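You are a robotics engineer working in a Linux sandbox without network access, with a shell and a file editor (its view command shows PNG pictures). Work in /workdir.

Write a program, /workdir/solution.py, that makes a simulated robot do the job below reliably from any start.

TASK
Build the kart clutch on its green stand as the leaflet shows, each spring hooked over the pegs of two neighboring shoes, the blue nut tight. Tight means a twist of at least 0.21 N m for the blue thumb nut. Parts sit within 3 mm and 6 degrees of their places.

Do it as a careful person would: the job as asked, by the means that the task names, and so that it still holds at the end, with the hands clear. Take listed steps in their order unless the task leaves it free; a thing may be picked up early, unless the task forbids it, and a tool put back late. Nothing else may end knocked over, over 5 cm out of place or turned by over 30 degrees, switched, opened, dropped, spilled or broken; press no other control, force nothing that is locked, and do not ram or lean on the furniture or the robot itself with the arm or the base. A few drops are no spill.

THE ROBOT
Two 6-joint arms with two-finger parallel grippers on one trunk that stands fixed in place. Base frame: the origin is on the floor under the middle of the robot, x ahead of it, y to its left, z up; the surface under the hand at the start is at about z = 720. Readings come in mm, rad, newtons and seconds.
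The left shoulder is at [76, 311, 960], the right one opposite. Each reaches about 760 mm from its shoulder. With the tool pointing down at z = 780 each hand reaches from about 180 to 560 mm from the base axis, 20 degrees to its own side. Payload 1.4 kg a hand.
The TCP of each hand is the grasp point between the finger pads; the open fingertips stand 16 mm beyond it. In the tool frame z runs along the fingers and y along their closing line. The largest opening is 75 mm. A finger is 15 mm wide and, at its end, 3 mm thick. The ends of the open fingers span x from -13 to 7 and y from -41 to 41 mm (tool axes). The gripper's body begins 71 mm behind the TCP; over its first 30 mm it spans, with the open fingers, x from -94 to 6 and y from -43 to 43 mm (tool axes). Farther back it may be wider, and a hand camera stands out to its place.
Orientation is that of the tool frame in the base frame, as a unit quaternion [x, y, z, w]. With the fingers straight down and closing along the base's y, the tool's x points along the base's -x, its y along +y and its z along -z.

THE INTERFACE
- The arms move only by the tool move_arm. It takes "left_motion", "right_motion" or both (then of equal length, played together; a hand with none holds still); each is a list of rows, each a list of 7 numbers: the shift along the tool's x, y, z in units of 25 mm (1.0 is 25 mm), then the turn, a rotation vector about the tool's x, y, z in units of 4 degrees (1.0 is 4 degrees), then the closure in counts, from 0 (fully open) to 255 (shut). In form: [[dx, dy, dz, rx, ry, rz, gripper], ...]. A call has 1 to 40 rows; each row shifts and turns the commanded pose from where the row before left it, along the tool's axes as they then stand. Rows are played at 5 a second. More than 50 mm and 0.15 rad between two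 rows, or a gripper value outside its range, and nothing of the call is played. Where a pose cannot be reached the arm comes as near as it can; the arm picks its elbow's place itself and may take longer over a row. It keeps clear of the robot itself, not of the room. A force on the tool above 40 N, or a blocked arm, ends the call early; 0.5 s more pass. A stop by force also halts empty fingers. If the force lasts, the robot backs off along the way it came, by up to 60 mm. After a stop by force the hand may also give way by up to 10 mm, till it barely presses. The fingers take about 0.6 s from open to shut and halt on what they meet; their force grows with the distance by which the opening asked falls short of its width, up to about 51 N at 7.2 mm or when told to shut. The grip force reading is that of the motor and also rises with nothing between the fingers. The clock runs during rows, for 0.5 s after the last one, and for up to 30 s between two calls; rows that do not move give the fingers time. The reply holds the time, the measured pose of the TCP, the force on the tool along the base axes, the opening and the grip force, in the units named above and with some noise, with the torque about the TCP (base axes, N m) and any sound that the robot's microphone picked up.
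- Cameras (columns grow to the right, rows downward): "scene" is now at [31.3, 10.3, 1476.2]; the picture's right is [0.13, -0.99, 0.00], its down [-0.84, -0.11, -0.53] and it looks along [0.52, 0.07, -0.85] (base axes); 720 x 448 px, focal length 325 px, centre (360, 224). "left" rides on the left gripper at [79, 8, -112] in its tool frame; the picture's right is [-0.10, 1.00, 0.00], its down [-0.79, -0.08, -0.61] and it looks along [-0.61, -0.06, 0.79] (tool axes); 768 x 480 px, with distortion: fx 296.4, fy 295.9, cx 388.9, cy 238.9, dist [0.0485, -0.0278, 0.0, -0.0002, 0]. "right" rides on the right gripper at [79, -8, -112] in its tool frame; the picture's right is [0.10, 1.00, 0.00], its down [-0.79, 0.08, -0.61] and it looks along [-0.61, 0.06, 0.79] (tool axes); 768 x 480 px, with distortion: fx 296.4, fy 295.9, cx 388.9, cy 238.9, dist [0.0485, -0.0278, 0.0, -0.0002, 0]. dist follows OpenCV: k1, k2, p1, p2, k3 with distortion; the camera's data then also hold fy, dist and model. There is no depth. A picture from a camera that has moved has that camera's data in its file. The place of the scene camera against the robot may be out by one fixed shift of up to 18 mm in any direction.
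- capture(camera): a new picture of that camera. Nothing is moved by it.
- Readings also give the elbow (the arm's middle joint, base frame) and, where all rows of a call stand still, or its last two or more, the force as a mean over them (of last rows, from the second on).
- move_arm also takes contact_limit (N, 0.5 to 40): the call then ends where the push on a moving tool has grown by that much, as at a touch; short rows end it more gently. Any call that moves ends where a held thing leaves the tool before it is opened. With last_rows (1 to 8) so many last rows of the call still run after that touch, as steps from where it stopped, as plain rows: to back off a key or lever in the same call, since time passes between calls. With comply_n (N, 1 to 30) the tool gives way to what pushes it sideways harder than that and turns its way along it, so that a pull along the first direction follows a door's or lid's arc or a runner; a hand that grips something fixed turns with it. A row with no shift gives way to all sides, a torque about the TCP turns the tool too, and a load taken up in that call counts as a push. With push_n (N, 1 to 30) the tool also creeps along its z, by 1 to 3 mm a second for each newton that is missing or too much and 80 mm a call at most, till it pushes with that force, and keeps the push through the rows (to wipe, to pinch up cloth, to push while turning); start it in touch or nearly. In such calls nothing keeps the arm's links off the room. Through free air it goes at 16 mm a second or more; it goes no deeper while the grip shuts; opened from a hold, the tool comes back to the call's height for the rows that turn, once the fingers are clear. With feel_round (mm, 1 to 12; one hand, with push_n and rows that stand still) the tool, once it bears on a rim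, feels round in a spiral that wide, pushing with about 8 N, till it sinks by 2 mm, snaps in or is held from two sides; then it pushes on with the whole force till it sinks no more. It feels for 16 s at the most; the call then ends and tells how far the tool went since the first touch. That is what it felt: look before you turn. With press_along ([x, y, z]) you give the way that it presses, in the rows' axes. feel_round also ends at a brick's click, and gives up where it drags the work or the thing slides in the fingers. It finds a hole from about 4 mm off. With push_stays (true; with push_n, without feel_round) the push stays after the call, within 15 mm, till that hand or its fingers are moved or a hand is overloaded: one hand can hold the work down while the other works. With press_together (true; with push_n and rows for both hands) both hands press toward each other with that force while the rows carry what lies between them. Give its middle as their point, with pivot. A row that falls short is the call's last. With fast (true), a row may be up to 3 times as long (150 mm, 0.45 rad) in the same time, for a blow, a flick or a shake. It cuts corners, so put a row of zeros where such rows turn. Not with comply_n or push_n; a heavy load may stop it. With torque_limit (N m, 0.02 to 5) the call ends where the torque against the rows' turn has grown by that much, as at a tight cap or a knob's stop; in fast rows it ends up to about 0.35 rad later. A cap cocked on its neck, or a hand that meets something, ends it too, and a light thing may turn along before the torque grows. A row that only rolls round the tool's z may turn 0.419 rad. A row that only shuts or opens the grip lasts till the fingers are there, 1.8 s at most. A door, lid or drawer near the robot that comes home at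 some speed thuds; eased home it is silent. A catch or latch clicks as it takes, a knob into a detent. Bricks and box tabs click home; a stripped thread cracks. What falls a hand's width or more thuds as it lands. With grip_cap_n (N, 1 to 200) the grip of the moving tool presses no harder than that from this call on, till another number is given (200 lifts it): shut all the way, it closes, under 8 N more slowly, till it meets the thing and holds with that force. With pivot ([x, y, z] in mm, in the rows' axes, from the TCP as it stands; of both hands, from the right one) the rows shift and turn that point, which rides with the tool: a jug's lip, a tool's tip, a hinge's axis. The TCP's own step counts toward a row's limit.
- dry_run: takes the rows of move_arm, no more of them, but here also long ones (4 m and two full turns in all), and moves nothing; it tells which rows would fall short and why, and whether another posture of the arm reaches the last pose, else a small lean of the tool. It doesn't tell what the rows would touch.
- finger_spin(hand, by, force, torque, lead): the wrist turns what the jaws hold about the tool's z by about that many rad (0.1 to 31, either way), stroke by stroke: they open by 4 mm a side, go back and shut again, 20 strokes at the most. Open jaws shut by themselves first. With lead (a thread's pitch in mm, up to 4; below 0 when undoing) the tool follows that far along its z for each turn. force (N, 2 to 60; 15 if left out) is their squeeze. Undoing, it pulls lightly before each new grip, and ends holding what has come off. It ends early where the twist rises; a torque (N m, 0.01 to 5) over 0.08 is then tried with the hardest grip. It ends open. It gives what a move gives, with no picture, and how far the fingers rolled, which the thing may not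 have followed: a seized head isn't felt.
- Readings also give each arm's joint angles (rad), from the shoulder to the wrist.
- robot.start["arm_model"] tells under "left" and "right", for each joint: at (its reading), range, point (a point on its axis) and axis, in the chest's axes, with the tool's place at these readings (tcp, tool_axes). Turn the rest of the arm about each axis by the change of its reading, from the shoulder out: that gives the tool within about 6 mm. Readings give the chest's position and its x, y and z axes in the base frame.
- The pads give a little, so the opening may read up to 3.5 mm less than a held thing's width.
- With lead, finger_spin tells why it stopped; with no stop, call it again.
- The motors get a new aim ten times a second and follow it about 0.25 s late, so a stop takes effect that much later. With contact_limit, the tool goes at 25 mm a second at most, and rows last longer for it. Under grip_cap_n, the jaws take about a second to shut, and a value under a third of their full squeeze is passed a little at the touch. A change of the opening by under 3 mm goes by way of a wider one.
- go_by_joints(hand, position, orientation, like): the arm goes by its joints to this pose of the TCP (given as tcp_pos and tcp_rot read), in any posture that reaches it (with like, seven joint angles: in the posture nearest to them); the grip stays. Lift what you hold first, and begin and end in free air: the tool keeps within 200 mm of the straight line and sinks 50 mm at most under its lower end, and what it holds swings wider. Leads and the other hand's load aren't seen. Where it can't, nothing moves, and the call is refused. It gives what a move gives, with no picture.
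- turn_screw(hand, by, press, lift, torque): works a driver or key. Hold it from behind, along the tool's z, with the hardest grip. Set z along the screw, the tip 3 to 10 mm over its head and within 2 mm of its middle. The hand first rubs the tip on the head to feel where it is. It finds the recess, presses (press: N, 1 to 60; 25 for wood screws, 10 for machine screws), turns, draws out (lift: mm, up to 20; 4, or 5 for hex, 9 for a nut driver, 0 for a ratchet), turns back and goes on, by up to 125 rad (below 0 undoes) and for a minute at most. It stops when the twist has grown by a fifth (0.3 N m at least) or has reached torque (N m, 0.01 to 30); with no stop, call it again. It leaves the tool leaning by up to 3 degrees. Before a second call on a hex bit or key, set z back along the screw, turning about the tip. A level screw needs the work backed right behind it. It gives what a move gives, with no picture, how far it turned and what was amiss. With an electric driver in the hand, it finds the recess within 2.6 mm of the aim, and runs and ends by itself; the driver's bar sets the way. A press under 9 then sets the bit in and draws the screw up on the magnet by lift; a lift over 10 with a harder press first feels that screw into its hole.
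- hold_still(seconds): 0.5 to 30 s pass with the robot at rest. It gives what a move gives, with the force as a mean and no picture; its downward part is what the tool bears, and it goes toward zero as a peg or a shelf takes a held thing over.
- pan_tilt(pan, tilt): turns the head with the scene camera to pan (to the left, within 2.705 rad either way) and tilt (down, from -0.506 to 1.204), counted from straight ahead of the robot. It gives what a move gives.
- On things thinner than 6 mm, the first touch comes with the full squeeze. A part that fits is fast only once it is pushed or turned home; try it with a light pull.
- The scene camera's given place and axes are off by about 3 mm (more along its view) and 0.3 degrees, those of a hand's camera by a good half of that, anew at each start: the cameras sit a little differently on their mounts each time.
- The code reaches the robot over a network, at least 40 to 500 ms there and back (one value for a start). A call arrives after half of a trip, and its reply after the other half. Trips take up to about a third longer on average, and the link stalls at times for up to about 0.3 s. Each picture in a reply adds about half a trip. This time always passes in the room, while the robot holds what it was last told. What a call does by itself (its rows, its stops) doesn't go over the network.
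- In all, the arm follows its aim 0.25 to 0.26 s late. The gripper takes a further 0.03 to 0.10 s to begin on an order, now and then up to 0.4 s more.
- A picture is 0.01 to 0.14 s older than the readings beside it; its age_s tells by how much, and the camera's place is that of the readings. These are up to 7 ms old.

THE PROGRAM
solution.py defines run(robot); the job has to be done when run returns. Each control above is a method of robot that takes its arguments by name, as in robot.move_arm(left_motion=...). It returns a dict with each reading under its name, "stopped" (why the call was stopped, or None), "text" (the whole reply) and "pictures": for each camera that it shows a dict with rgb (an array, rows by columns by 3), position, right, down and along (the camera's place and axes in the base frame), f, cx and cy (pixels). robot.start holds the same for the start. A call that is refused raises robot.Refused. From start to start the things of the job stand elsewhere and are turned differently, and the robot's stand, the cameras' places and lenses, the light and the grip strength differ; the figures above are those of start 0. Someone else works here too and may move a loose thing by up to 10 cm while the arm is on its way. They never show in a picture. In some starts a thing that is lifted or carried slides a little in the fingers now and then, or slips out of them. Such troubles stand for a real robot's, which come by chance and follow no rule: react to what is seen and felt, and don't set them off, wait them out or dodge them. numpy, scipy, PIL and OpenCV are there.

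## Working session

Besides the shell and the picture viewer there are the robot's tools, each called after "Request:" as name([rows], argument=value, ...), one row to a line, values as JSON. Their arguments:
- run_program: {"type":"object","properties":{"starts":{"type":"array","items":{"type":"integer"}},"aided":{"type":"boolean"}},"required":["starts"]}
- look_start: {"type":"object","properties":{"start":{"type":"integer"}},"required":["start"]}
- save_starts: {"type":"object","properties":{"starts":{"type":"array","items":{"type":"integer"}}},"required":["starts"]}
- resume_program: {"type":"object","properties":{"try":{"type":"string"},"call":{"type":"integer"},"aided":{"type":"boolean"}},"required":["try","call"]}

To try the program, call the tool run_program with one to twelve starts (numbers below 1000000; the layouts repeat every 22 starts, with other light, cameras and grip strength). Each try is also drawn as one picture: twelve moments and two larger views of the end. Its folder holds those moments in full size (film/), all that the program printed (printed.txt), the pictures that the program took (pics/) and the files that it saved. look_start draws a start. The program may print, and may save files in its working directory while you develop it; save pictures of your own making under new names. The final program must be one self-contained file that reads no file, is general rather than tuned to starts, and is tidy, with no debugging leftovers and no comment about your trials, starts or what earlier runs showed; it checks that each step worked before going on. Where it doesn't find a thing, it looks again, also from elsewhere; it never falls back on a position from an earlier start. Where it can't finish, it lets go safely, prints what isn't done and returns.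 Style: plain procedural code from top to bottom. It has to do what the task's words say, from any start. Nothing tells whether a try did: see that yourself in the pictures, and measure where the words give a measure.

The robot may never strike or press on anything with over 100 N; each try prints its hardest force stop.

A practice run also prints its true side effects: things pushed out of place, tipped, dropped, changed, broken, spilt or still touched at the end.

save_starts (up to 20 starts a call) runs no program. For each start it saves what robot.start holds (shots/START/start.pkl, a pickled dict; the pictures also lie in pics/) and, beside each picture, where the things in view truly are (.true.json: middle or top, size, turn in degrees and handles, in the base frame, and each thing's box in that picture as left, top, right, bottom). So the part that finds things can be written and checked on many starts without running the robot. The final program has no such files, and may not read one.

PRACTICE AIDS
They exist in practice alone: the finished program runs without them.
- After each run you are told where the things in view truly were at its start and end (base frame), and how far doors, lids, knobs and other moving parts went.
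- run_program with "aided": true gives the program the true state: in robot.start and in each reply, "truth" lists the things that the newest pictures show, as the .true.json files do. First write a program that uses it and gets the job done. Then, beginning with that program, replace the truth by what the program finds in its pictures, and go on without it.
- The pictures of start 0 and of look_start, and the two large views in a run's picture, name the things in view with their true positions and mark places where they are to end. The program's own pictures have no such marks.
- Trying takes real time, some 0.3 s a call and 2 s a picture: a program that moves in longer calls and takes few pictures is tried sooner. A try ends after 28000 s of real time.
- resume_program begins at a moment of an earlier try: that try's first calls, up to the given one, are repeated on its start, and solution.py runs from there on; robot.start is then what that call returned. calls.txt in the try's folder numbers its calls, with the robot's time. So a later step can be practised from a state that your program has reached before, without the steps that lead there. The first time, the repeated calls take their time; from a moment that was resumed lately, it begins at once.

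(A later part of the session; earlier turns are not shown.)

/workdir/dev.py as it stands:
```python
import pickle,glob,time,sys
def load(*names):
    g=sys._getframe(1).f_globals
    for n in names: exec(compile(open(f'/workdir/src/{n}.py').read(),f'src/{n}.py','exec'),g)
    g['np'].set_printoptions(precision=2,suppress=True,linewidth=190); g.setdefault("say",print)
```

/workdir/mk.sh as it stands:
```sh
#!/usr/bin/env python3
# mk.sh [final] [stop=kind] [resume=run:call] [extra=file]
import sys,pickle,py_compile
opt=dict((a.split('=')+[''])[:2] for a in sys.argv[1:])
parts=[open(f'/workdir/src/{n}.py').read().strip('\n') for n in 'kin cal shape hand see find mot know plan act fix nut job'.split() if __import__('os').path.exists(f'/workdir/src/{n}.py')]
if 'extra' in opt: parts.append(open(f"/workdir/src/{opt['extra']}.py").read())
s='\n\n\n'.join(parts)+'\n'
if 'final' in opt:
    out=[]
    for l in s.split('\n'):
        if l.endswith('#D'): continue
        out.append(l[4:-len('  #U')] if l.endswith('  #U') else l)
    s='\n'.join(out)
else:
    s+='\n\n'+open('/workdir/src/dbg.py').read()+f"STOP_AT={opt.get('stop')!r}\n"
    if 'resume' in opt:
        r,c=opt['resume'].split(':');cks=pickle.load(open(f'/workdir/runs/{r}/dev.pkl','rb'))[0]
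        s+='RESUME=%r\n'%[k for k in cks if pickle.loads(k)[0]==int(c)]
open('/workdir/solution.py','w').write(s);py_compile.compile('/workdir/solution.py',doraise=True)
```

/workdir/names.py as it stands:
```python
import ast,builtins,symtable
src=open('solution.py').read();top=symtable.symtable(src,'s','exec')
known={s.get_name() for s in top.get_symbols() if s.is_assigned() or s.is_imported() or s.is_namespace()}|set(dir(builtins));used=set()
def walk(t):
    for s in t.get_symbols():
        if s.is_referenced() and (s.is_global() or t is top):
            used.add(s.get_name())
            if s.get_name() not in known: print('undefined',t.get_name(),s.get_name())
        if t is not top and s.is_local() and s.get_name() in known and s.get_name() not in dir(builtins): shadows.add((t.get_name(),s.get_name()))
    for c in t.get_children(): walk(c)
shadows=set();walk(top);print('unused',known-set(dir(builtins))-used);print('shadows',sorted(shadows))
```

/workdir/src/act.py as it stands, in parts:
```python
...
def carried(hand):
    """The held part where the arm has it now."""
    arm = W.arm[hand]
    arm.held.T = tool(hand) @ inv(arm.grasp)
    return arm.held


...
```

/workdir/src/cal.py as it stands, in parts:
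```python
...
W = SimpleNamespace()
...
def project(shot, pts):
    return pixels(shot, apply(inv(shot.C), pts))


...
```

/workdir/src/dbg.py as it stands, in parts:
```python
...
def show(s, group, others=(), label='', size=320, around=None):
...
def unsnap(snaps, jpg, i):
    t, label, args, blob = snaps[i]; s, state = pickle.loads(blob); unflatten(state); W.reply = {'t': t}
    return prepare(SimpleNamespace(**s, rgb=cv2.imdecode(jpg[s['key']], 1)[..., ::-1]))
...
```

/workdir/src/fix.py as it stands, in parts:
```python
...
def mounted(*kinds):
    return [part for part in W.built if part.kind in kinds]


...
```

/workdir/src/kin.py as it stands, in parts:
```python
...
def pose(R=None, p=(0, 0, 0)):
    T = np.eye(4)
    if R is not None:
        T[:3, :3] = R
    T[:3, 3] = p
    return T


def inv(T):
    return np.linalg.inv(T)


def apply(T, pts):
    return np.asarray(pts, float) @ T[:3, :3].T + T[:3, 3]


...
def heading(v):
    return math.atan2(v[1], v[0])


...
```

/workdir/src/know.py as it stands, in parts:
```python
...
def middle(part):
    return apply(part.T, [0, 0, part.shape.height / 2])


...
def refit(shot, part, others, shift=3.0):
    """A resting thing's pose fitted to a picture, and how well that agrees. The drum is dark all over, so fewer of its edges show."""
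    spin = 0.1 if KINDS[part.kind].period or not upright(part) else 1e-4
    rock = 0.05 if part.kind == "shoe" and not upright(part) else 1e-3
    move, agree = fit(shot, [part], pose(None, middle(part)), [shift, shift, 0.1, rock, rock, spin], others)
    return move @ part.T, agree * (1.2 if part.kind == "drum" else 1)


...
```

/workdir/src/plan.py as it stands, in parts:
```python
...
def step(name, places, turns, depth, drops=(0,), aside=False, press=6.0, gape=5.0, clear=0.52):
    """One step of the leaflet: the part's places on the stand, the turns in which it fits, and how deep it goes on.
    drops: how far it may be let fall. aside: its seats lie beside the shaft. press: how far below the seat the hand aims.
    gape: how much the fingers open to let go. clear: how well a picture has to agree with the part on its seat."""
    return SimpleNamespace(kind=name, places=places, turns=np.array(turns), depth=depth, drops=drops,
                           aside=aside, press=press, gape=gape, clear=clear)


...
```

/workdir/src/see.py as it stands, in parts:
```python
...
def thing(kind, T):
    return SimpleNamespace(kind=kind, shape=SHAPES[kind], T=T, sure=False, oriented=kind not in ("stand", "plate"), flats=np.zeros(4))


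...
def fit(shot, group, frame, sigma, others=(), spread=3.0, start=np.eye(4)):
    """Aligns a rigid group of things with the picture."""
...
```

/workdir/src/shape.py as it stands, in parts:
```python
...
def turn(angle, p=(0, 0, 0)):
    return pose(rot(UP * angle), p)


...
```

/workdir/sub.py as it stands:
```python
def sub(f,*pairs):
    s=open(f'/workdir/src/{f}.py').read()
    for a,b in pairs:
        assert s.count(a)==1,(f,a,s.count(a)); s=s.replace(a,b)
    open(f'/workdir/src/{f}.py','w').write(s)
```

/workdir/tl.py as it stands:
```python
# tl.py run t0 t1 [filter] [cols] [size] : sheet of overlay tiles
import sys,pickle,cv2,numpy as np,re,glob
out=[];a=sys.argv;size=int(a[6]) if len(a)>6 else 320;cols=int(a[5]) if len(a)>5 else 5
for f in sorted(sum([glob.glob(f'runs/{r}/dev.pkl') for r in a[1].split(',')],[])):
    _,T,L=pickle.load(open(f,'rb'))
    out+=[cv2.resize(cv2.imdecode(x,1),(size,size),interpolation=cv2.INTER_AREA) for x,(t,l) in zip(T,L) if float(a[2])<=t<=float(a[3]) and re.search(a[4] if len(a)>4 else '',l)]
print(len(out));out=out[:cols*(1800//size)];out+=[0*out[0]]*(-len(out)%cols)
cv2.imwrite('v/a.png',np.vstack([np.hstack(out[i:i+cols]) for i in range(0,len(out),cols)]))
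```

View /workdir/v/a.png

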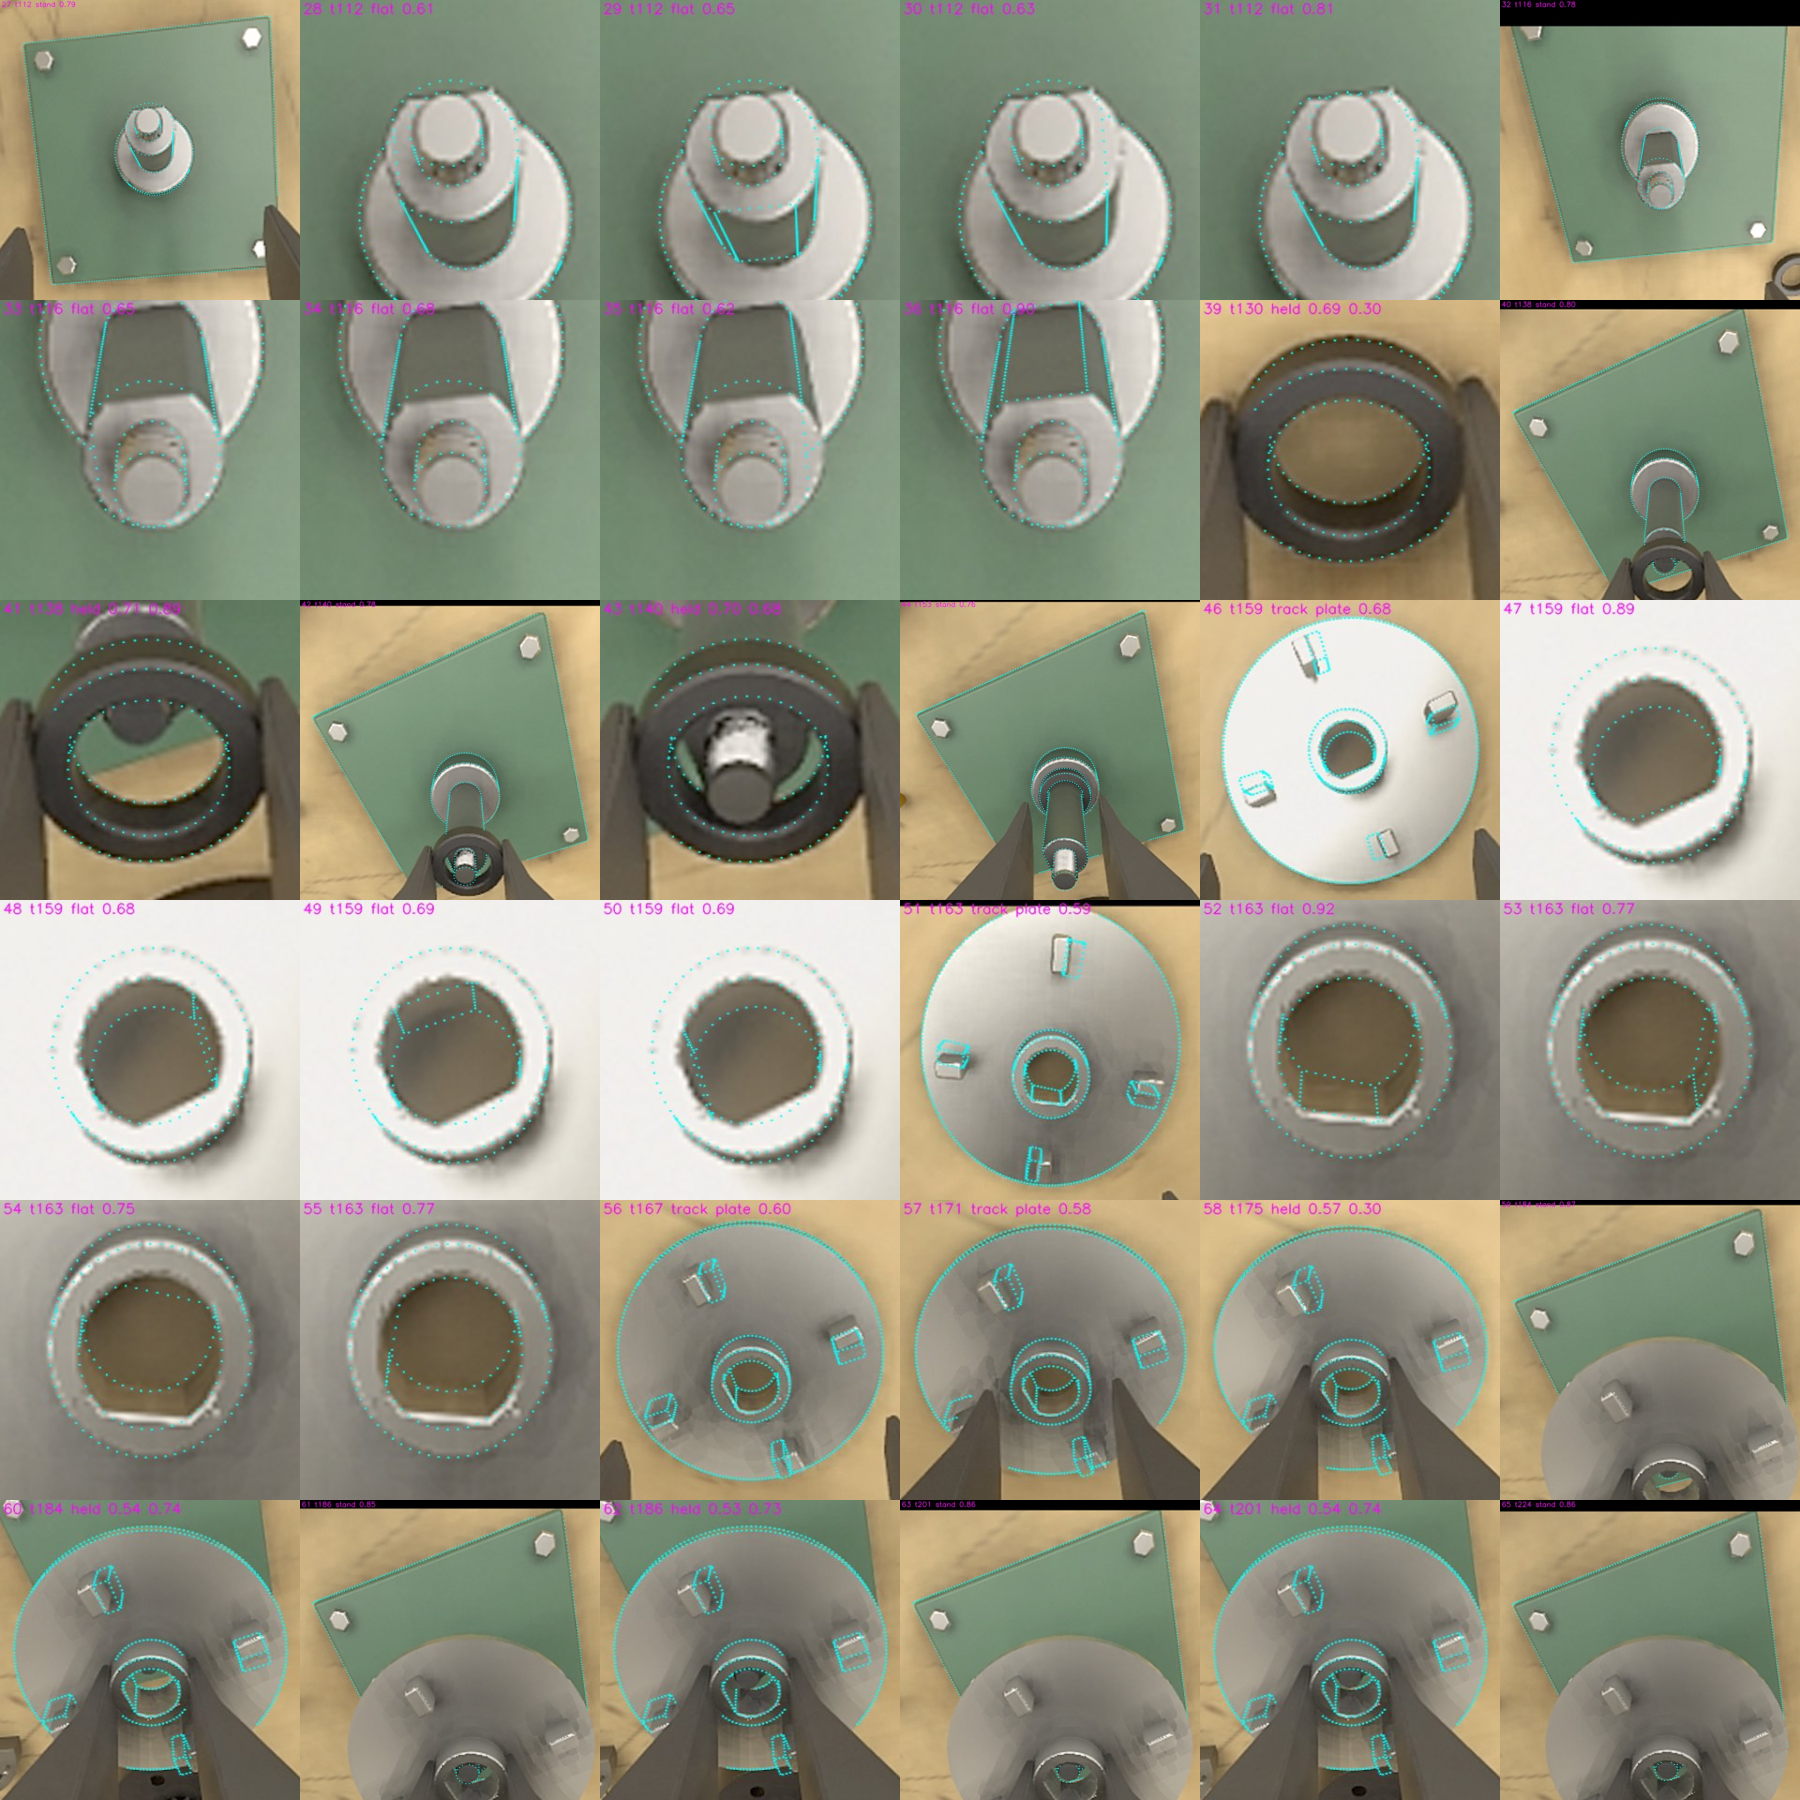

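```bash
cd /workdir && cat > t97.py <<'E'
from dev import *; load(*'kin cal shape hand see find mot know plan act fix nut job dbg'.split())
say=lambda *a:None
for f in sorted(glob.glob('runs/02[2-6]*/snaps.pkl')):
    S,J=pickle.load(open(f,'rb'))
    for i in range(min(len(S),30)):
        if S[i][1]!='held' or not S[i][2][1]: continue
        shot=unsnap(S,J,i); hand=S[i][2][0]
        if W.arm[hand].held.kind!='plate': continue
        p=carried(hand); out=[]
        for a in np.radians([-14,-7,0,7,14]):
            T,ag=refit(shot,thing('plate',p.T@turn(a)),[])
            out.append('%5.1f:%.2f'%(math.degrees(heading((inv(p.T)@T)[:,0])),ag))
        print(f[5:17],' '.join(out)); break
E
timeout 550 python3 t97.py | awk '{printf "%s%s",$0,(NR%2?"  | ":"\n")}' | sed 's/_start//g'
```

```text
02213/ -11.4:0.56  -7.1:0.59   0.4:0.64   8.3:0.58  14.0:0.49  | 02240/ -11.5:0.54  -7.1:0.54  -0.4:0.58   7.2:0.50  14.6:0.45
02267/ -13.0:0.53  -6.8:0.60  -0.1:0.66   7.7:0.56  11.8:0.54  | 02271/ -12.7:0.49  -7.2:0.53  -0.2:0.62   8.2:0.55  12.1:0.53
02273/ -11.5:0.49  -7.7:0.51  -0.1:0.58   7.1:0.49  12.0:0.46  | 02274/ -13.0:0.55  -6.8:0.58  -0.4:0.62   7.1:0.59  12.5:0.56
02275/ -13.0:0.53  -7.3:0.55   0.2:0.60   6.6:0.54  12.1:0.52  | 02278/ -13.6:0.50  -6.8:0.52   0.2:0.57   7.1:0.51  12.0:0.49
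02280/ -12.9:0.50  -6.6:0.52   0.3:0.55   6.3:0.52  12.7:0.49  | 02281/ -12.8:0.62  -6.8:0.65  -0.3:0.68   6.5:0.64  12.5:0.61
02285/ -12.6:0.51  -9.1:0.56  -0.3:0.50   6.4:0.48  13.1:0.46  | 023101 -13.3:0.55  -7.1:0.58   0.7:0.64   8.1:0.57  14.2:0.49
023104 -13.9:0.56  -7.5:0.60   0.2:0.65   6.4:0.61  11.7:0.58  | 023105 -11.5:0.38  -0.6:0.45  -0.4:0.44   4.8:0.39  12.6:0.22
023106 -13.0:0.54  -7.1:0.57  -0.4:0.61   7.7:0.53  15.1:0.48  | 02388/ -13.6:0.57  -7.4:0.60  -0.0:0.66   7.4:0.61  12.1:0.57
02389/ -12.3:0.47  -7.5:0.53   0.1:0.61   8.1:0.51  11.9:0.49  | 02390/ -13.3:0.41  -7.1:0.45   0.4:0.52   6.8:0.48  13.4:0.46
02391/ -11.0:0.56  -7.4:0.59  -0.3:0.62   7.4:0.57  11.6:0.56  | 02392/ -12.7:0.48  -6.4:0.50   0.4:0.53   7.0:0.49  14.0:0.47
02394/ -12.4:0.44  -8.0:0.49   0.0:0.59   8.0:0.55  14.4:0.52  | 02398/ -13.9:0.53  -7.4:0.56   0.2:0.58   8.0:0.57  11.8:0.54
025110 -14.8:0.58  -7.9:0.62  -0.1:0.67   7.1:0.62  11.4:0.59  | 025111 -13.6:0.52  -6.9:0.58  -0.0:0.66   7.5:0.57  12.6:0.53
025113 -13.3:0.50  -7.2:0.54   0.3:0.57   7.9:0.55  11.6:0.53  | 025115 -13.1:0.53  -7.3:0.58  -0.4:0.68   8.2:0.60  12.2:0.57
025116 -11.9:0.43  -7.7:0.47  -0.5:0.58   7.8:0.53  14.7:0.50  | 025117 -14.4:0.57  -7.5:0.58   0.3:0.66   7.4:0.57  12.1:0.54
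025119 -13.2:0.51  -6.8:0.52  -0.1:0.57   6.2:0.52  13.2:0.48  | 025122 -11.5:0.48  -5.9:0.49   0.1:0.54   8.3:0.64  15.1:0.59
025124 -12.8:0.49  -6.8:0.50  -0.4:0.54   6.2:0.49  13.5:0.46  | 025125 -12.3:0.55  -7.5:0.57  -0.7:0.61   6.8:0.57  12.9:0.55
025126 -13.7:0.52  -7.3:0.55   0.2:0.58   5.9:0.55  11.9:0.53  | 026132 -12.9:0.57  -6.2:0.61   1.4:0.67   7.2:0.62  12.4:0.60
026133 -13.7:0.52  -8.1:0.58   0.6:0.68   7.7:0.58  13.0:0.53  | 026135 -13.2:0.55  -6.9:0.59   0.1:0.63   7.3:0.58  11.8:0.56
026140 -14.5:0.58  -7.5:0.61  -0.2:0.65   6.5:0.61  11.6:0.59  | 026141 -13.0:0.54  -6.6:0.56   0.1:0.61   7.1:0.56  13.9:0.52
026143 -12.0:0.51  -7.2:0.56  -0.3:0.66   8.2:0.58  14.0:0.56  | 026144 -12.1:0.50  -5.9:0.51  -0.4:0.56   8.1:0.66  14.8:0.61
026147 -13.2:0.59  -7.2:0.62  -0.5:0.65   6.5:0.62  11.4:0.59  | 026148 -13.8:0.59  -7.2:0.62   0.6:0.68   7.4:0.63  12.1:0.61
026149 -12.6:0.39  -0.5:0.46  -0.1:0.47   8.4:0.43  16.6:0.40  | 026150 -13.4:0.54  -6.9:0.57  -0.1:0.61   7.8:0.54  14.3:0.47
026151 -12.7:0.50  -6.9:0.52   0.4:0.58   7.1:0.52  14.3:0.48  | 
```

```bash
cd /workdir && cat > ed11.py <<'E'
from sub import sub
sub('know',
('''    """A resting thing's pose fitted to a picture, and how well that agrees. The drum is dark all over, so fewer of its edges show."""''',
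'''    """A resting thing's pose fitted to a picture, and how well that agrees. The drum is dark all over, so fewer of its edges show.
    The plate also seems to fit when it is out by the width of a lug, so it is tried in several turns."""'''),
('''    move, agree = fit(shot, [part], pose(None, middle(part)), [shift, shift, 0.1, rock, rock, spin], others)
''','''    starts = [part.T @ turn(0.13 * k) @ inv(part.T) for k in (range(-2, 3) if part.kind == "plate" else [0])]
    fits = [fit(shot, [part], pose(None, middle(part)), [shift, shift, 0.1, rock, rock, spin], others, start=start) for start in starts]
    move, agree = max(fits, key=lambda result: result[1] - 0.1 * abs(heading(result[0][:, 0])))
'''),
('    best = (part.T, 0.0)\n    for floor','    best = (part, 0.0)\n    for floor'),
('best = (found.T, agree)','best = (found, agree)'),
('show(shots[0], [thing(part.kind, best[0])]','show(shots[0], [best[0]]'),
('        part.T = best[0]\n','        part.T, part.oriented, part.flats = best[0].T, best[0].oriented, best[0].flats\n'))
sub('fix',
('''    """Lowers the held part until it goes on; where it bears on a rim, lifts it and tries elsewhere."""''',
'''    """Lowers the held part until it goes on; where it bears on a rim, lifts it and tries elsewhere, the plate also in other turns."""'''),
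('''    for k in range(30):
        aside''','''    for k in range(30):
        if plan.step.kind == "plate" and k % 6 == 0:
            W.arm[hand].grasp, misses = turn(0.09 * (k // 6) * (-1) ** (k // 6)) @ W.arm[hand].grasp, []
        aside'''))
E
python3 ed11.py; cat > t98.py <<'E'
from dev import *; load(*'kin cal shape hand see find mot know plan act fix nut job dbg'.split())
say=lambda *a:None
out=[]
for f in sorted(glob.glob('runs/02[2-6]*/snaps.pkl')):
    S,J=pickle.load(open(f,'rb'))
    for i in range(min(len(S),60)):
        if S[i][1]!='held' or not S[i][2][1]: continue
        shot=unsnap(S,J,i); hand=S[i][2][0]
        if W.arm[hand].held.kind!='plate': continue
        p=carried(hand); r=[]
        for a in np.radians([0,-9,12]):
            T,ag=refit(shot,thing('plate',p.T@turn(a)),[]); r.append(math.degrees(heading((inv(p.T)@T)[:,0])))
        out.append('%s %.0f %.0f %.0f'%(f[14:17],*r))
print(' | '.join(out))
E
timeout 550 python3 t98.py | fold -w 200; grep -n "SETBACK\|STOP\|seek\|pick\|set down" runs/026_start148/log.txt | cut -c1-140 | head -60
```

```text
13/ 0 -0 -0 | 40/ -0 -0 -0 | 67/ -0 -0 -0 | 71/ -0 -0 -0 | 73/ -0 -0 -0 | 73/ 0 -0 -0 | 74/ -0 -1 -0 | 75/ 0 0 0 | 78/ 0 -1 -1 | 80/ 0 -1 -1 | 81/ -0 -0 -0 | 85/ -9 -9 -3 | 101 1 -0 -0 | 104 0 -1 -1 |
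 105 -0 -1 0 | 105 -0 -1 -0 | 105 0 0 0 | 106 -0 -0 -0 | 88/ -0 -0 -0 | 89/ 0 0 0 | 90/ 0 0 -1 | 91/ -0 -2 -2 | 92/ 0 -0 -0 | 94/ 0 0 0 | 98/ 0 -2 -2 | 99/ 1 1 1 | 110 -0 -1 -1 | 111 -0 -0 -0 | 113 0 
-2 -1 | 115 -0 -0 -0 | 116 -0 -0 -0 | 117 0 0 0 | 117 -1 -1 -1 | 119 -0 -0 -0 | 122 8 8 8 | 122 -0 -0 -0 | 124 -0 -1 -0 | 125 -1 -1 -1 | 126 0 -1 -1 | 132 1 0 1 | 133 1 0 1 | 135 0 -1 -1 | 140 -0 -2 -
2 | 141 0 0 0 | 143 -0 -0 -0 | 143 1 1 1 | 144 8 7 7 | 144 8 8 8 | 147 -1 -1 -0 | 148 1 -1 -1 | 148 0 0 -0 | 149 -0 0 -1 | 149 -0 -1 -1 | 149 8 8 8 | 150 -0 -0 -0 | 150 -1 -1 -1 | 151 0 0 0
9: 109 pick spacer [521.05 350.59 720.02] left w 29.6 tilt 12 way -0 cost 0.5
27: 162 pick plate [326.11 196.71 720.19] left w 27.2 tilt 0 way -45 cost 0.9
28: 170 SETBACK the plate is not where it was
30: 180 seek plate [325.84 197.01 720.21] False
31: 192 seek plate [306.99 267.43 720.11] True
35: 198 pick plate [308.3  267.23 720.28] left w 27.2 tilt 0 way -45 cost 0.9
39: 213 STOP left stopped in row 8 (left hand): the held thing left the tool; the commanded pose is now the measured one []
40: 213 SETBACK the plate slipped out of the fingers
42: 213 SETBACK the plate is not where it was
44: 222 seek plate [311.04 266.83 720.12] True
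46: 222 pick plate [311.04 266.83 720.12] left w 27.2 tilt 12 way 15 cost 0.9
65: 270 pick shoe [441.19 -41.46 720.02] left w 30.4 tilt 0 way 180 cost 2.6
80: 306 pick shoe [ 514.57 -100.69  720.03] right w 30.4 tilt 12 way 180 cost 3.3
86: 338   set down [-0.   -1.74 -0.54]
88: 343 pick shoe [314.85 -66.37 720.  ] left w 30.4 tilt 0 way 180 cost 1.1
108: 408 pick shoe [ 308.42 -214.69  720.02] right w 30.4 tilt 0 way -0 cost 3.4
114: 436 STOP right stopped in row 9 (right hand): the held thing left the tool; the commanded pose is now the measured one []
115: 436 SETBACK the shoe slipped out of the fingers
117: 436 SETBACK the shoe is not where it was
119: 447 seek shoe [ 324.67 -119.81  720.  ] False
120: 461 seek shoe [ 355.7  -119.77  739.21] True
122: 461 pick shoe [ 355.7  -119.77  739.21] right w 63.2 tilt 0 way -0 cost 9.4
128: 484   set down [ 1.37 -0.22 -0.18]
130: 488 pick shoe [401.38 -74.13 738.93] right w 63.2 tilt 51 way -0 cost 8.4
136: 514   set down [1.25 0.11 2.63]
138: 518 pick shoe [316.17 -64.67 720.  ] left w 30.4 tilt 0 way 180 cost 1.8
154: 572 pick shoe [674.14 -83.58 720.02] right w 2.7 tilt 45 way 120 cost 8.4
160: 605   set down [5.74 1.5  1.36]
162: 610 pick shoe [396.   -78.04 720.  ] left w 30.4 tilt 24 way -0 cost 4.6
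181: 669 pick weight [383.59  22.39 720.01] left w 8.8 tilt 0 way -30 cost 1.6
201: 720 pick weight [ 475.13 -392.66  720.  ] right w 8.8 tilt 0 way -15 cost 3.1
207: 751   set down [-1.28 -1.04 -0.19]
209: 756 pick weight [358.78 -35.94 720.  ] left w 8.8 tilt 12 way -90 cost 2.0
226: 806 pick weight [ 661.86 -144.58  720.  ] right w 8.8 tilt 45 way 15 cost 4.1
232: 841   set down [3.53 1.13 0.4 ]
234: 846 pick weight [333.53  71.57 720.  ] left w 8.8 tilt 12 way -90 cost 2.2
251: 897 pick weight [596.49  28.38 720.  ] right w 8.8 tilt 45 way 30 cost 4.1
257: 932   set down [4.14 2.86 0.22]
259: 936 pick weight [333.9   73.16 720.  ] left w 8.8 tilt 12 way -75 cost 2.9
295:1051 pick spring [ 453.16 -235.88  731.4 ] right w 7.1 tilt 0 way -0 cost 3.4
302:1082   set down [ 0.32 -1.65 -0.43]
304:1086 pick spring [270.2  -21.63 720.  ] left w 7.1 tilt 12 way 180 cost 1.7
330:1163 pick spring [ 503.69 -239.16  731.41] right w 7.1 tilt 0 way -0 cost 3.4
337:1197   set down [-1.22 -3.25 -0.35]
339:1202 pick spring [268.69 -23.07 720.  ] left w 7.1 tilt 0 way 180 cost 1.7
356:1246 pick spring [ 552.98 -242.34  731.41] right w 7.1 tilt -12 way 180 cost 3.7
363:1285   set down [ 1.53  0.05 -0.34]
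365:1289 pick spring [301.4  -65.02 720.  ] left w 7.1 tilt 12 way -0 cost 2.9
385:1345 pick spring [ 602.64 -244.4   731.41] right w 45.5 tilt 24 way -90 cost 9.0
391:1379   set down [ 0.94 -0.35 -0.67]
393:1384 pick spring [391.2 -80.2 720. ] right w 7.1 tilt 0 way 180 cost 5.2
400:1408   set down [ 0.55 -0.81 -0.84]
402:1413 pick spring [390.59 -80.67 720.  ] right w 7.1 tilt 36 way 180 cost 6.3
423:1470 pick bush [433.67 231.94 720.  ] left w 24.7 tilt 12 way -15 cost 0.6
438:1506 pick guard [501.43 464.54 720.  ] left w 32.6 tilt 12 way 15 cost 0.5
453:1544 pick drum [688.49  95.58 720.03] left w 41 tilt 57 way -45 cost 4.8
460:1574   set down [ 2.2  -0.56  1.23]
462:1579 pick drum [452.94 369.09 720.  ] left w 41 tilt 0 way -45 cost 1.1
478:1624 pick washer [ 525.05 -287.73  732.11] right w 29.4 tilt 36 way -0 cost 3.1
494:1670 pick nut [513.01 244.01 719.98] left w 31.8 tilt 12 way -0 cost 0.7
```

```bash
cd /workdir && cat > t99.py <<'E'
from dev import *; load(*'kin cal shape hand see find mot know plan act fix nut job dbg'.split())
say=lambda *a:None
ims=[]
for f in sorted(glob.glob(sys.argv[1]+'/snaps.pkl')):
    S,J=pickle.load(open(f,'rb')); last=None
    for i in range(len(S)):
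        if S[i][1]!='stand': continue
        st=pickle.loads(S[i][3])[1]; kinds=[st[1][k]['kind'] for k in st[3]]
        if kinds.count('spring')==4 and 'bush' not in kinds and all(a['held'] is None for a in st[4].values()): last=i
    if last is None: continue
    shot=unsnap(S,J,last); c=project(shot,apply(W.built[0].T,[[0,0,60]]))[0]; sc=2.1
    im=cv2.warpAffine(np.ascontiguousarray(shot.rgb),np.array([[sc,0,200-sc*c[0]],[0,sc,200-sc*c[1]]]),(400,400),flags=cv2.INTER_CUBIC)
    cv2.putText(im,f[5:17]+' %.1f'%max(map(crookedness,mounted('shoe'))),(3,14),0,.5,(255,0,255),1); ims.append(im[...,::-1])
ims+=[0*ims[0]]*(-len(ims)%4)
cv2.imwrite('v/a.png',np.vstack([np.hstack(ims[i:i+4]) for i in range(0,len(ims),4)]))
E
python3 t99.py 'runs/026*'; ls runs/026_start141; ls runs/026_start141/pics | wc -l;  du -sh runs/026_start141; df -h /workdir | tail -1; grep -B8 -A8 "force on the tool" runs/026_start141/log.txt | cut -c1-150
```

```text
calls.pkl
calls.txt
dev.pkl
film
film.png
log.txt
pics
printed.txt
snaps.pkl
solution.py
406
135M	runs/026_start141
/dev/vda        252G  6.4G   75G   8% /
 137   grip 28.6 29.6 50.2 [ 1.83  1.09 -0.53]
 137   held 0.73 [0.47 0.04 0.13] [ 0.    0.01 -0.  ] least 0.30 FRESH
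 140 # 56 spacer
 140 mount spacer 0 cost 0.3 psi -28
 146   stand 0.77 [459.4   12.35 720.  ] [0.46 1.02 0.  ] [-0.13  0.04  0.1 ] yaws [] []
 146   held 0.79 [-0.38  0.02  0.4 ] [ 0.    0.26 -0.  ] least 0.98 
 148   stand 0.75 [459.11  12.88 719.61] [-0.5  -0.29 -0.39] [-0.12  0.07 -0.11] yaws [] []
 148   held 0.78 [-0.34  0.03  0.37] [-0.    0.16 -0.  ] least 0.97 
 153 STOP left stopped in row 15 (left hand): the force on the tool passed its limit at 40 N (the readings are from after the stop); the commanded pos
 153   peck [0. 0.] [-6.69  0.93 14.24] [-1.67 -2.25  0.6 ]
 160   peck [-0.3  0.3] [-2.84  0.46  2.87] [ -0.21  -0.39 -13.31]
 163   slid [0.4  0.37 1.63] 1
 168   stand 0.70 [459.29  12.62 720.31] [0.17 0.07 0.31] [-0.02 -0.02  0.14] yaws [] []
 168   seated 0.68 [-0.81 -0.08 -0.36] tilt 1.7
 168 # 70 plate
 177 flat plate [0.74 0.94 0.73 0.73] -164.18244446092385
 181 flat plate [1.42 1.79 1.44 1.43] -164.45836425455812
```

View /workdir/v/a.png

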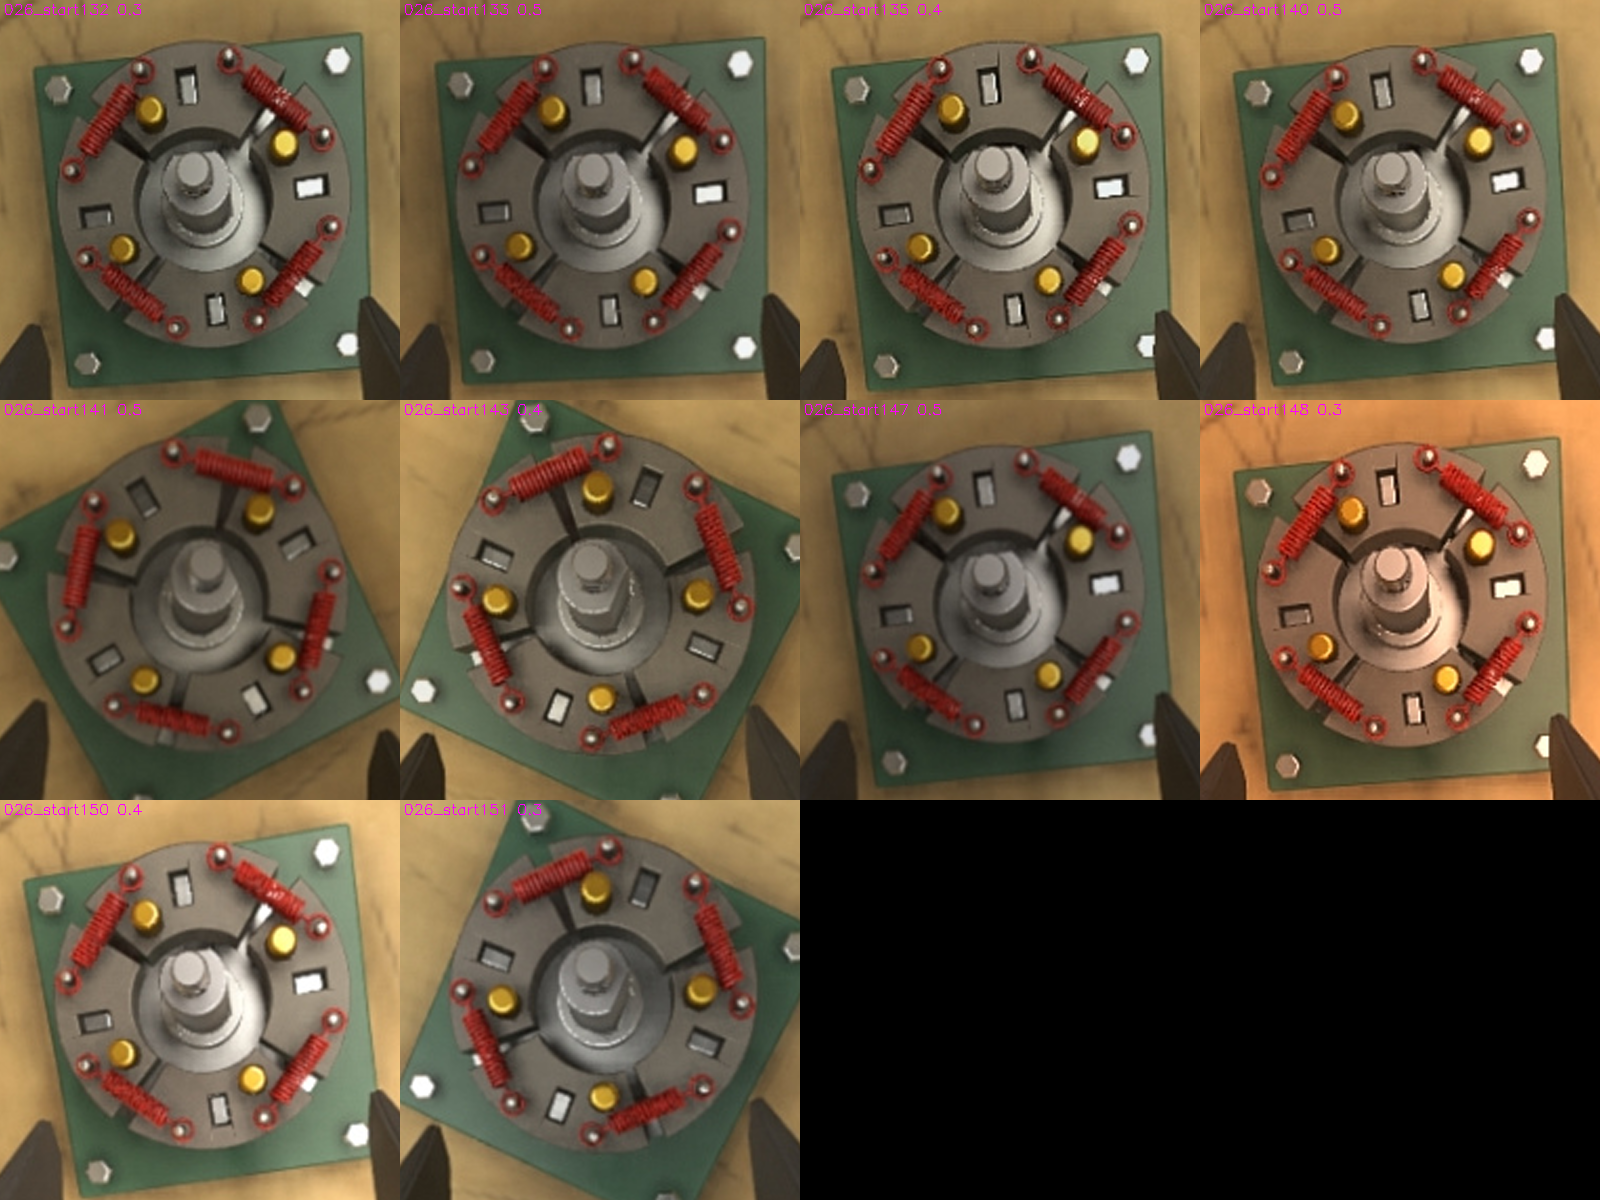

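```bash
cd /workdir && p(){ echo "== $1"; python3 lg.py 026_start$1 $2 $3 | grep -v "  stand\|  held.*[0-9] $\|peck\|  down\|^ *[0-9]* #" | cut -c1-135; }; p 143 290 400; p 140 460 520; p 140 1410 1470; p 135 1295 1345; p 133 115 215; p 150 175 330 | grep "==\|SETB\|seek\|pick"; grep "SETB" runs/026_start150/log.txt | cut -c1-60 | tail -n +5
```

```text
== 143
== 026_start143
 S0.71(-0.7,0.1,-0.3)
302 plate l27.2 t0 g(-1.9,-0.2,-0.3) h0.67(-0.1,0.1,0.2) M0
     323 STOP left stopped in row 13 (left hand): the held thing left the tool
     323 SETBACK the plate slipped out of the fingers
     323 SETBACK the plate is not where it was
     336 seek plate [432.24  58.44 720.  ] False
     352 seek plate [362.18  79.15 720.01] True
     365 SETBACK the plate is not where it was
     375 seek plate [363.47  78.78 720.  ] False
     391 seek plate [301.12 140.15 720.08] True
399 plate l27.2 t12
== 140
== 026_start140
 M0
     466 STOP left stopped in row 19 (left hand): the held thing left the tool
     466 SETBACK the shoe slipped out of the fingers S0.24(0.5,0.4,0.1) S0.15(0.2,0.0,-0.0)
     479 SETBACK the shoe is not where it was
     492 seek shoe [501.72 115.86 762.98] False
     510 seek shoe [299.64  98.33 719.98] True
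510 shoe l30.4 t-12
== 140
== 026_start140
 g(0.4,2.5,0.9) h0.92(0.1,-0.0,-0.1) M0
     1418 STOP left stopped in row 12 (left hand): the held thing left the tool
     1418 SETBACK the bush slipped out of the fingers S0.46(-0.2,0.1,-0.1) S0.44(-0.1,-0.2,-0.0)
     1427 SETBACK the bush is not where it was
     1440 seek bush [499.09 151.91 775.14] False
     1459 seek bush [555.86 214.32 720.  ] False
== 135
== 026_start135
 z-0.5 S0.77(-0.1,-0.1,0.1)
1301 drum l41 t12
     1307 SETBACK the drum is not where it was
     1317 seek drum [567.22 301.57 720.03] False
     1334 seek drum [603.98 242.44 720.13] True
1334 drum l41 t24 g(0.5,-0.8,0.1) h0.64(0.5,0.1,0.3)
== 133
== 026_start133

     125 seek spacer [ 445.17 -158.76  720.  ] False
     150 seek spacer [500.17 596.53 720.02] True
159 spacer l29.6 t24
     170 SETBACK the spacer is not where it was
     186 seek spacer [499.93 597.22 720.05] False
     200 seek spacer [ 507.29 -172.54  720.  ] False
== 150
== 026_start150
     182 SETBACK the plate slipped out of the fingers
     182 SETBACK the plate is not where it was
     191 seek plate [383.64 246.43 720.04] True
     266 SETBACK the shoe slipped out of the fingers
     266 SETBACK the shoe is not where it was
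     274 seek shoe [419.32 -71.85 720.  ] False
     289 seek shoe [ 499.09 -120.68  740.4 ] True
 551 SETBACK the shoe is not where it was
 670 SETBACK the shoe is not where it was
1695 SETBACK the drum slipped out of the fingers
1695 SETBACK the drum is not where it was
```

```bash
cd /workdir && p(){ python3 lg.py 026_start$1 $2 $3 | cut -c1-150; }; p 133 150 300; p 150 440 720; p 140 1450 1560; p 150 1650 1790;  python3 tl.py '026_start133' 100 260 'spacer' 6 250
```

```text
== 026_start133

     150 seek spacer [500.17 596.53 720.02] True
159 spacer l29.6 t24
     170 SETBACK the spacer is not where it was
     186 seek spacer [499.93 597.22 720.05] False
     200 seek spacer [ 507.29 -172.54  720.  ] False
     223 seek spacer [539.03 641.28 720.02] True
223 spacer l29.6 t36 g(1.8,-0.4,-0.6) h0.71(0.8,0.3,0.1) M0
== 026_start150
 g(-1.8,2.4,-0.4) h0.83(0.3,-0.1,0.2) relay
474 shoe l30.4 t0 g(2.1,-0.5,-0.1) h0.78(-0.4,-0.1,0.2) M2 p2 z-0.1 S0.80(-0.1,0.1,0.2)
529 shoe r29 t24 g(4.1,-2.2,3.7)
     551 SETBACK the shoe is not where it was
     564 seek shoe [ 514.13 -124.1   732.69] True
564 shoe r16 t51 g(0.0,0.6,-1.0) h0.71(-0.5,-0.2,-0.4) relay
595 shoe l63.2 t51 g(0.1,2.8,0.7) h0.38(-0.4,-0.0,0.1) relay
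633 shoe l63.2 t57 g(-2.6,-2.0,-0.8) h0.43(0.3,-0.2,-0.2) relay
662 shoe l30.4 t12
     670 SETBACK the shoe is not where it was
     682 seek shoe [402.73 334.56 741.04] True
682 shoe l63.2 t-24 g(-1.7,2.3,-1.1) h0.66(0.5,-0.3,-0.0) relay
718 shoe r63.2 t51
== 026_start140

     1459 seek bush [555.86 214.32 720.  ] False
     1502 seek bush [569.83 178.22 720.  ] False
     1523 seek bush [534.49 203.37 730.  ] True
1523 bush l24.7 t0 g(-0.1,-0.3,-0.5) h0.71(-0.2,0.2,0.0) M0
== 026_start150
 S0.72(-0.1,-0.0,0.4)
1653 drum l41 t36 g(0.9,1.6,1.8) h0.55(-0.3,-0.1,0.1) relay
1681 drum l41 t0 g(-1.2,0.9,1.2) h0.64(-0.3,-0.0,0.4)
     1695 STOP left stopped in row 9 (left hand): the held thing left the tool
     1695 SETBACK the drum slipped out of the fingers
     1695 SETBACK the drum is not where it was
     1705 seek drum [452.47 338.66 720.14] True
1705 drum l41 t0 g(-0.3,-0.4,1.3) h0.64(-0.1,-0.1,0.3) M0 H0.62(0.3,0.0,-4.9) p2 z-0.6 S0.61(-0.1,-0.0,0.3)
1747 washer r29.4 t36 g(1.6,-1.2,0.5) h0.71(-0.3,0.0,-0.0) M0 p1 z1.5 S0.72(-0.1,0.1,0.3)
1785 nut l31.8 t12
10
```

View /workdir/v/a.png

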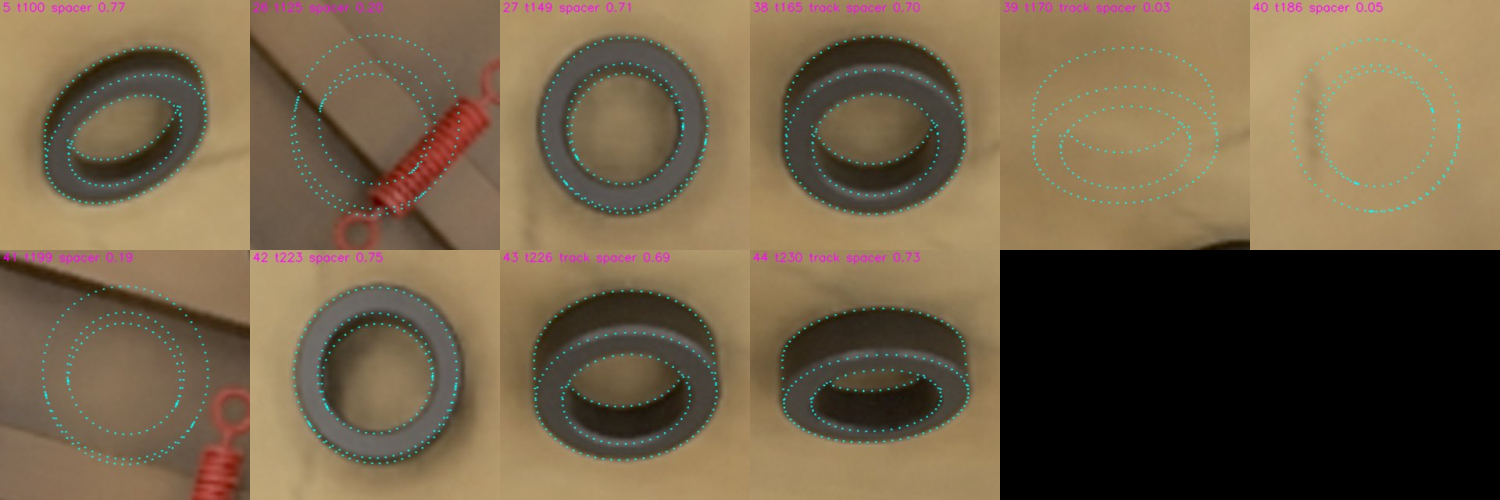

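```bash
cd /workdir && ./mk.sh && python3 names.py | head -1; rm -rf runs/026*/pics
```

```text
undefined restore RESUME
```

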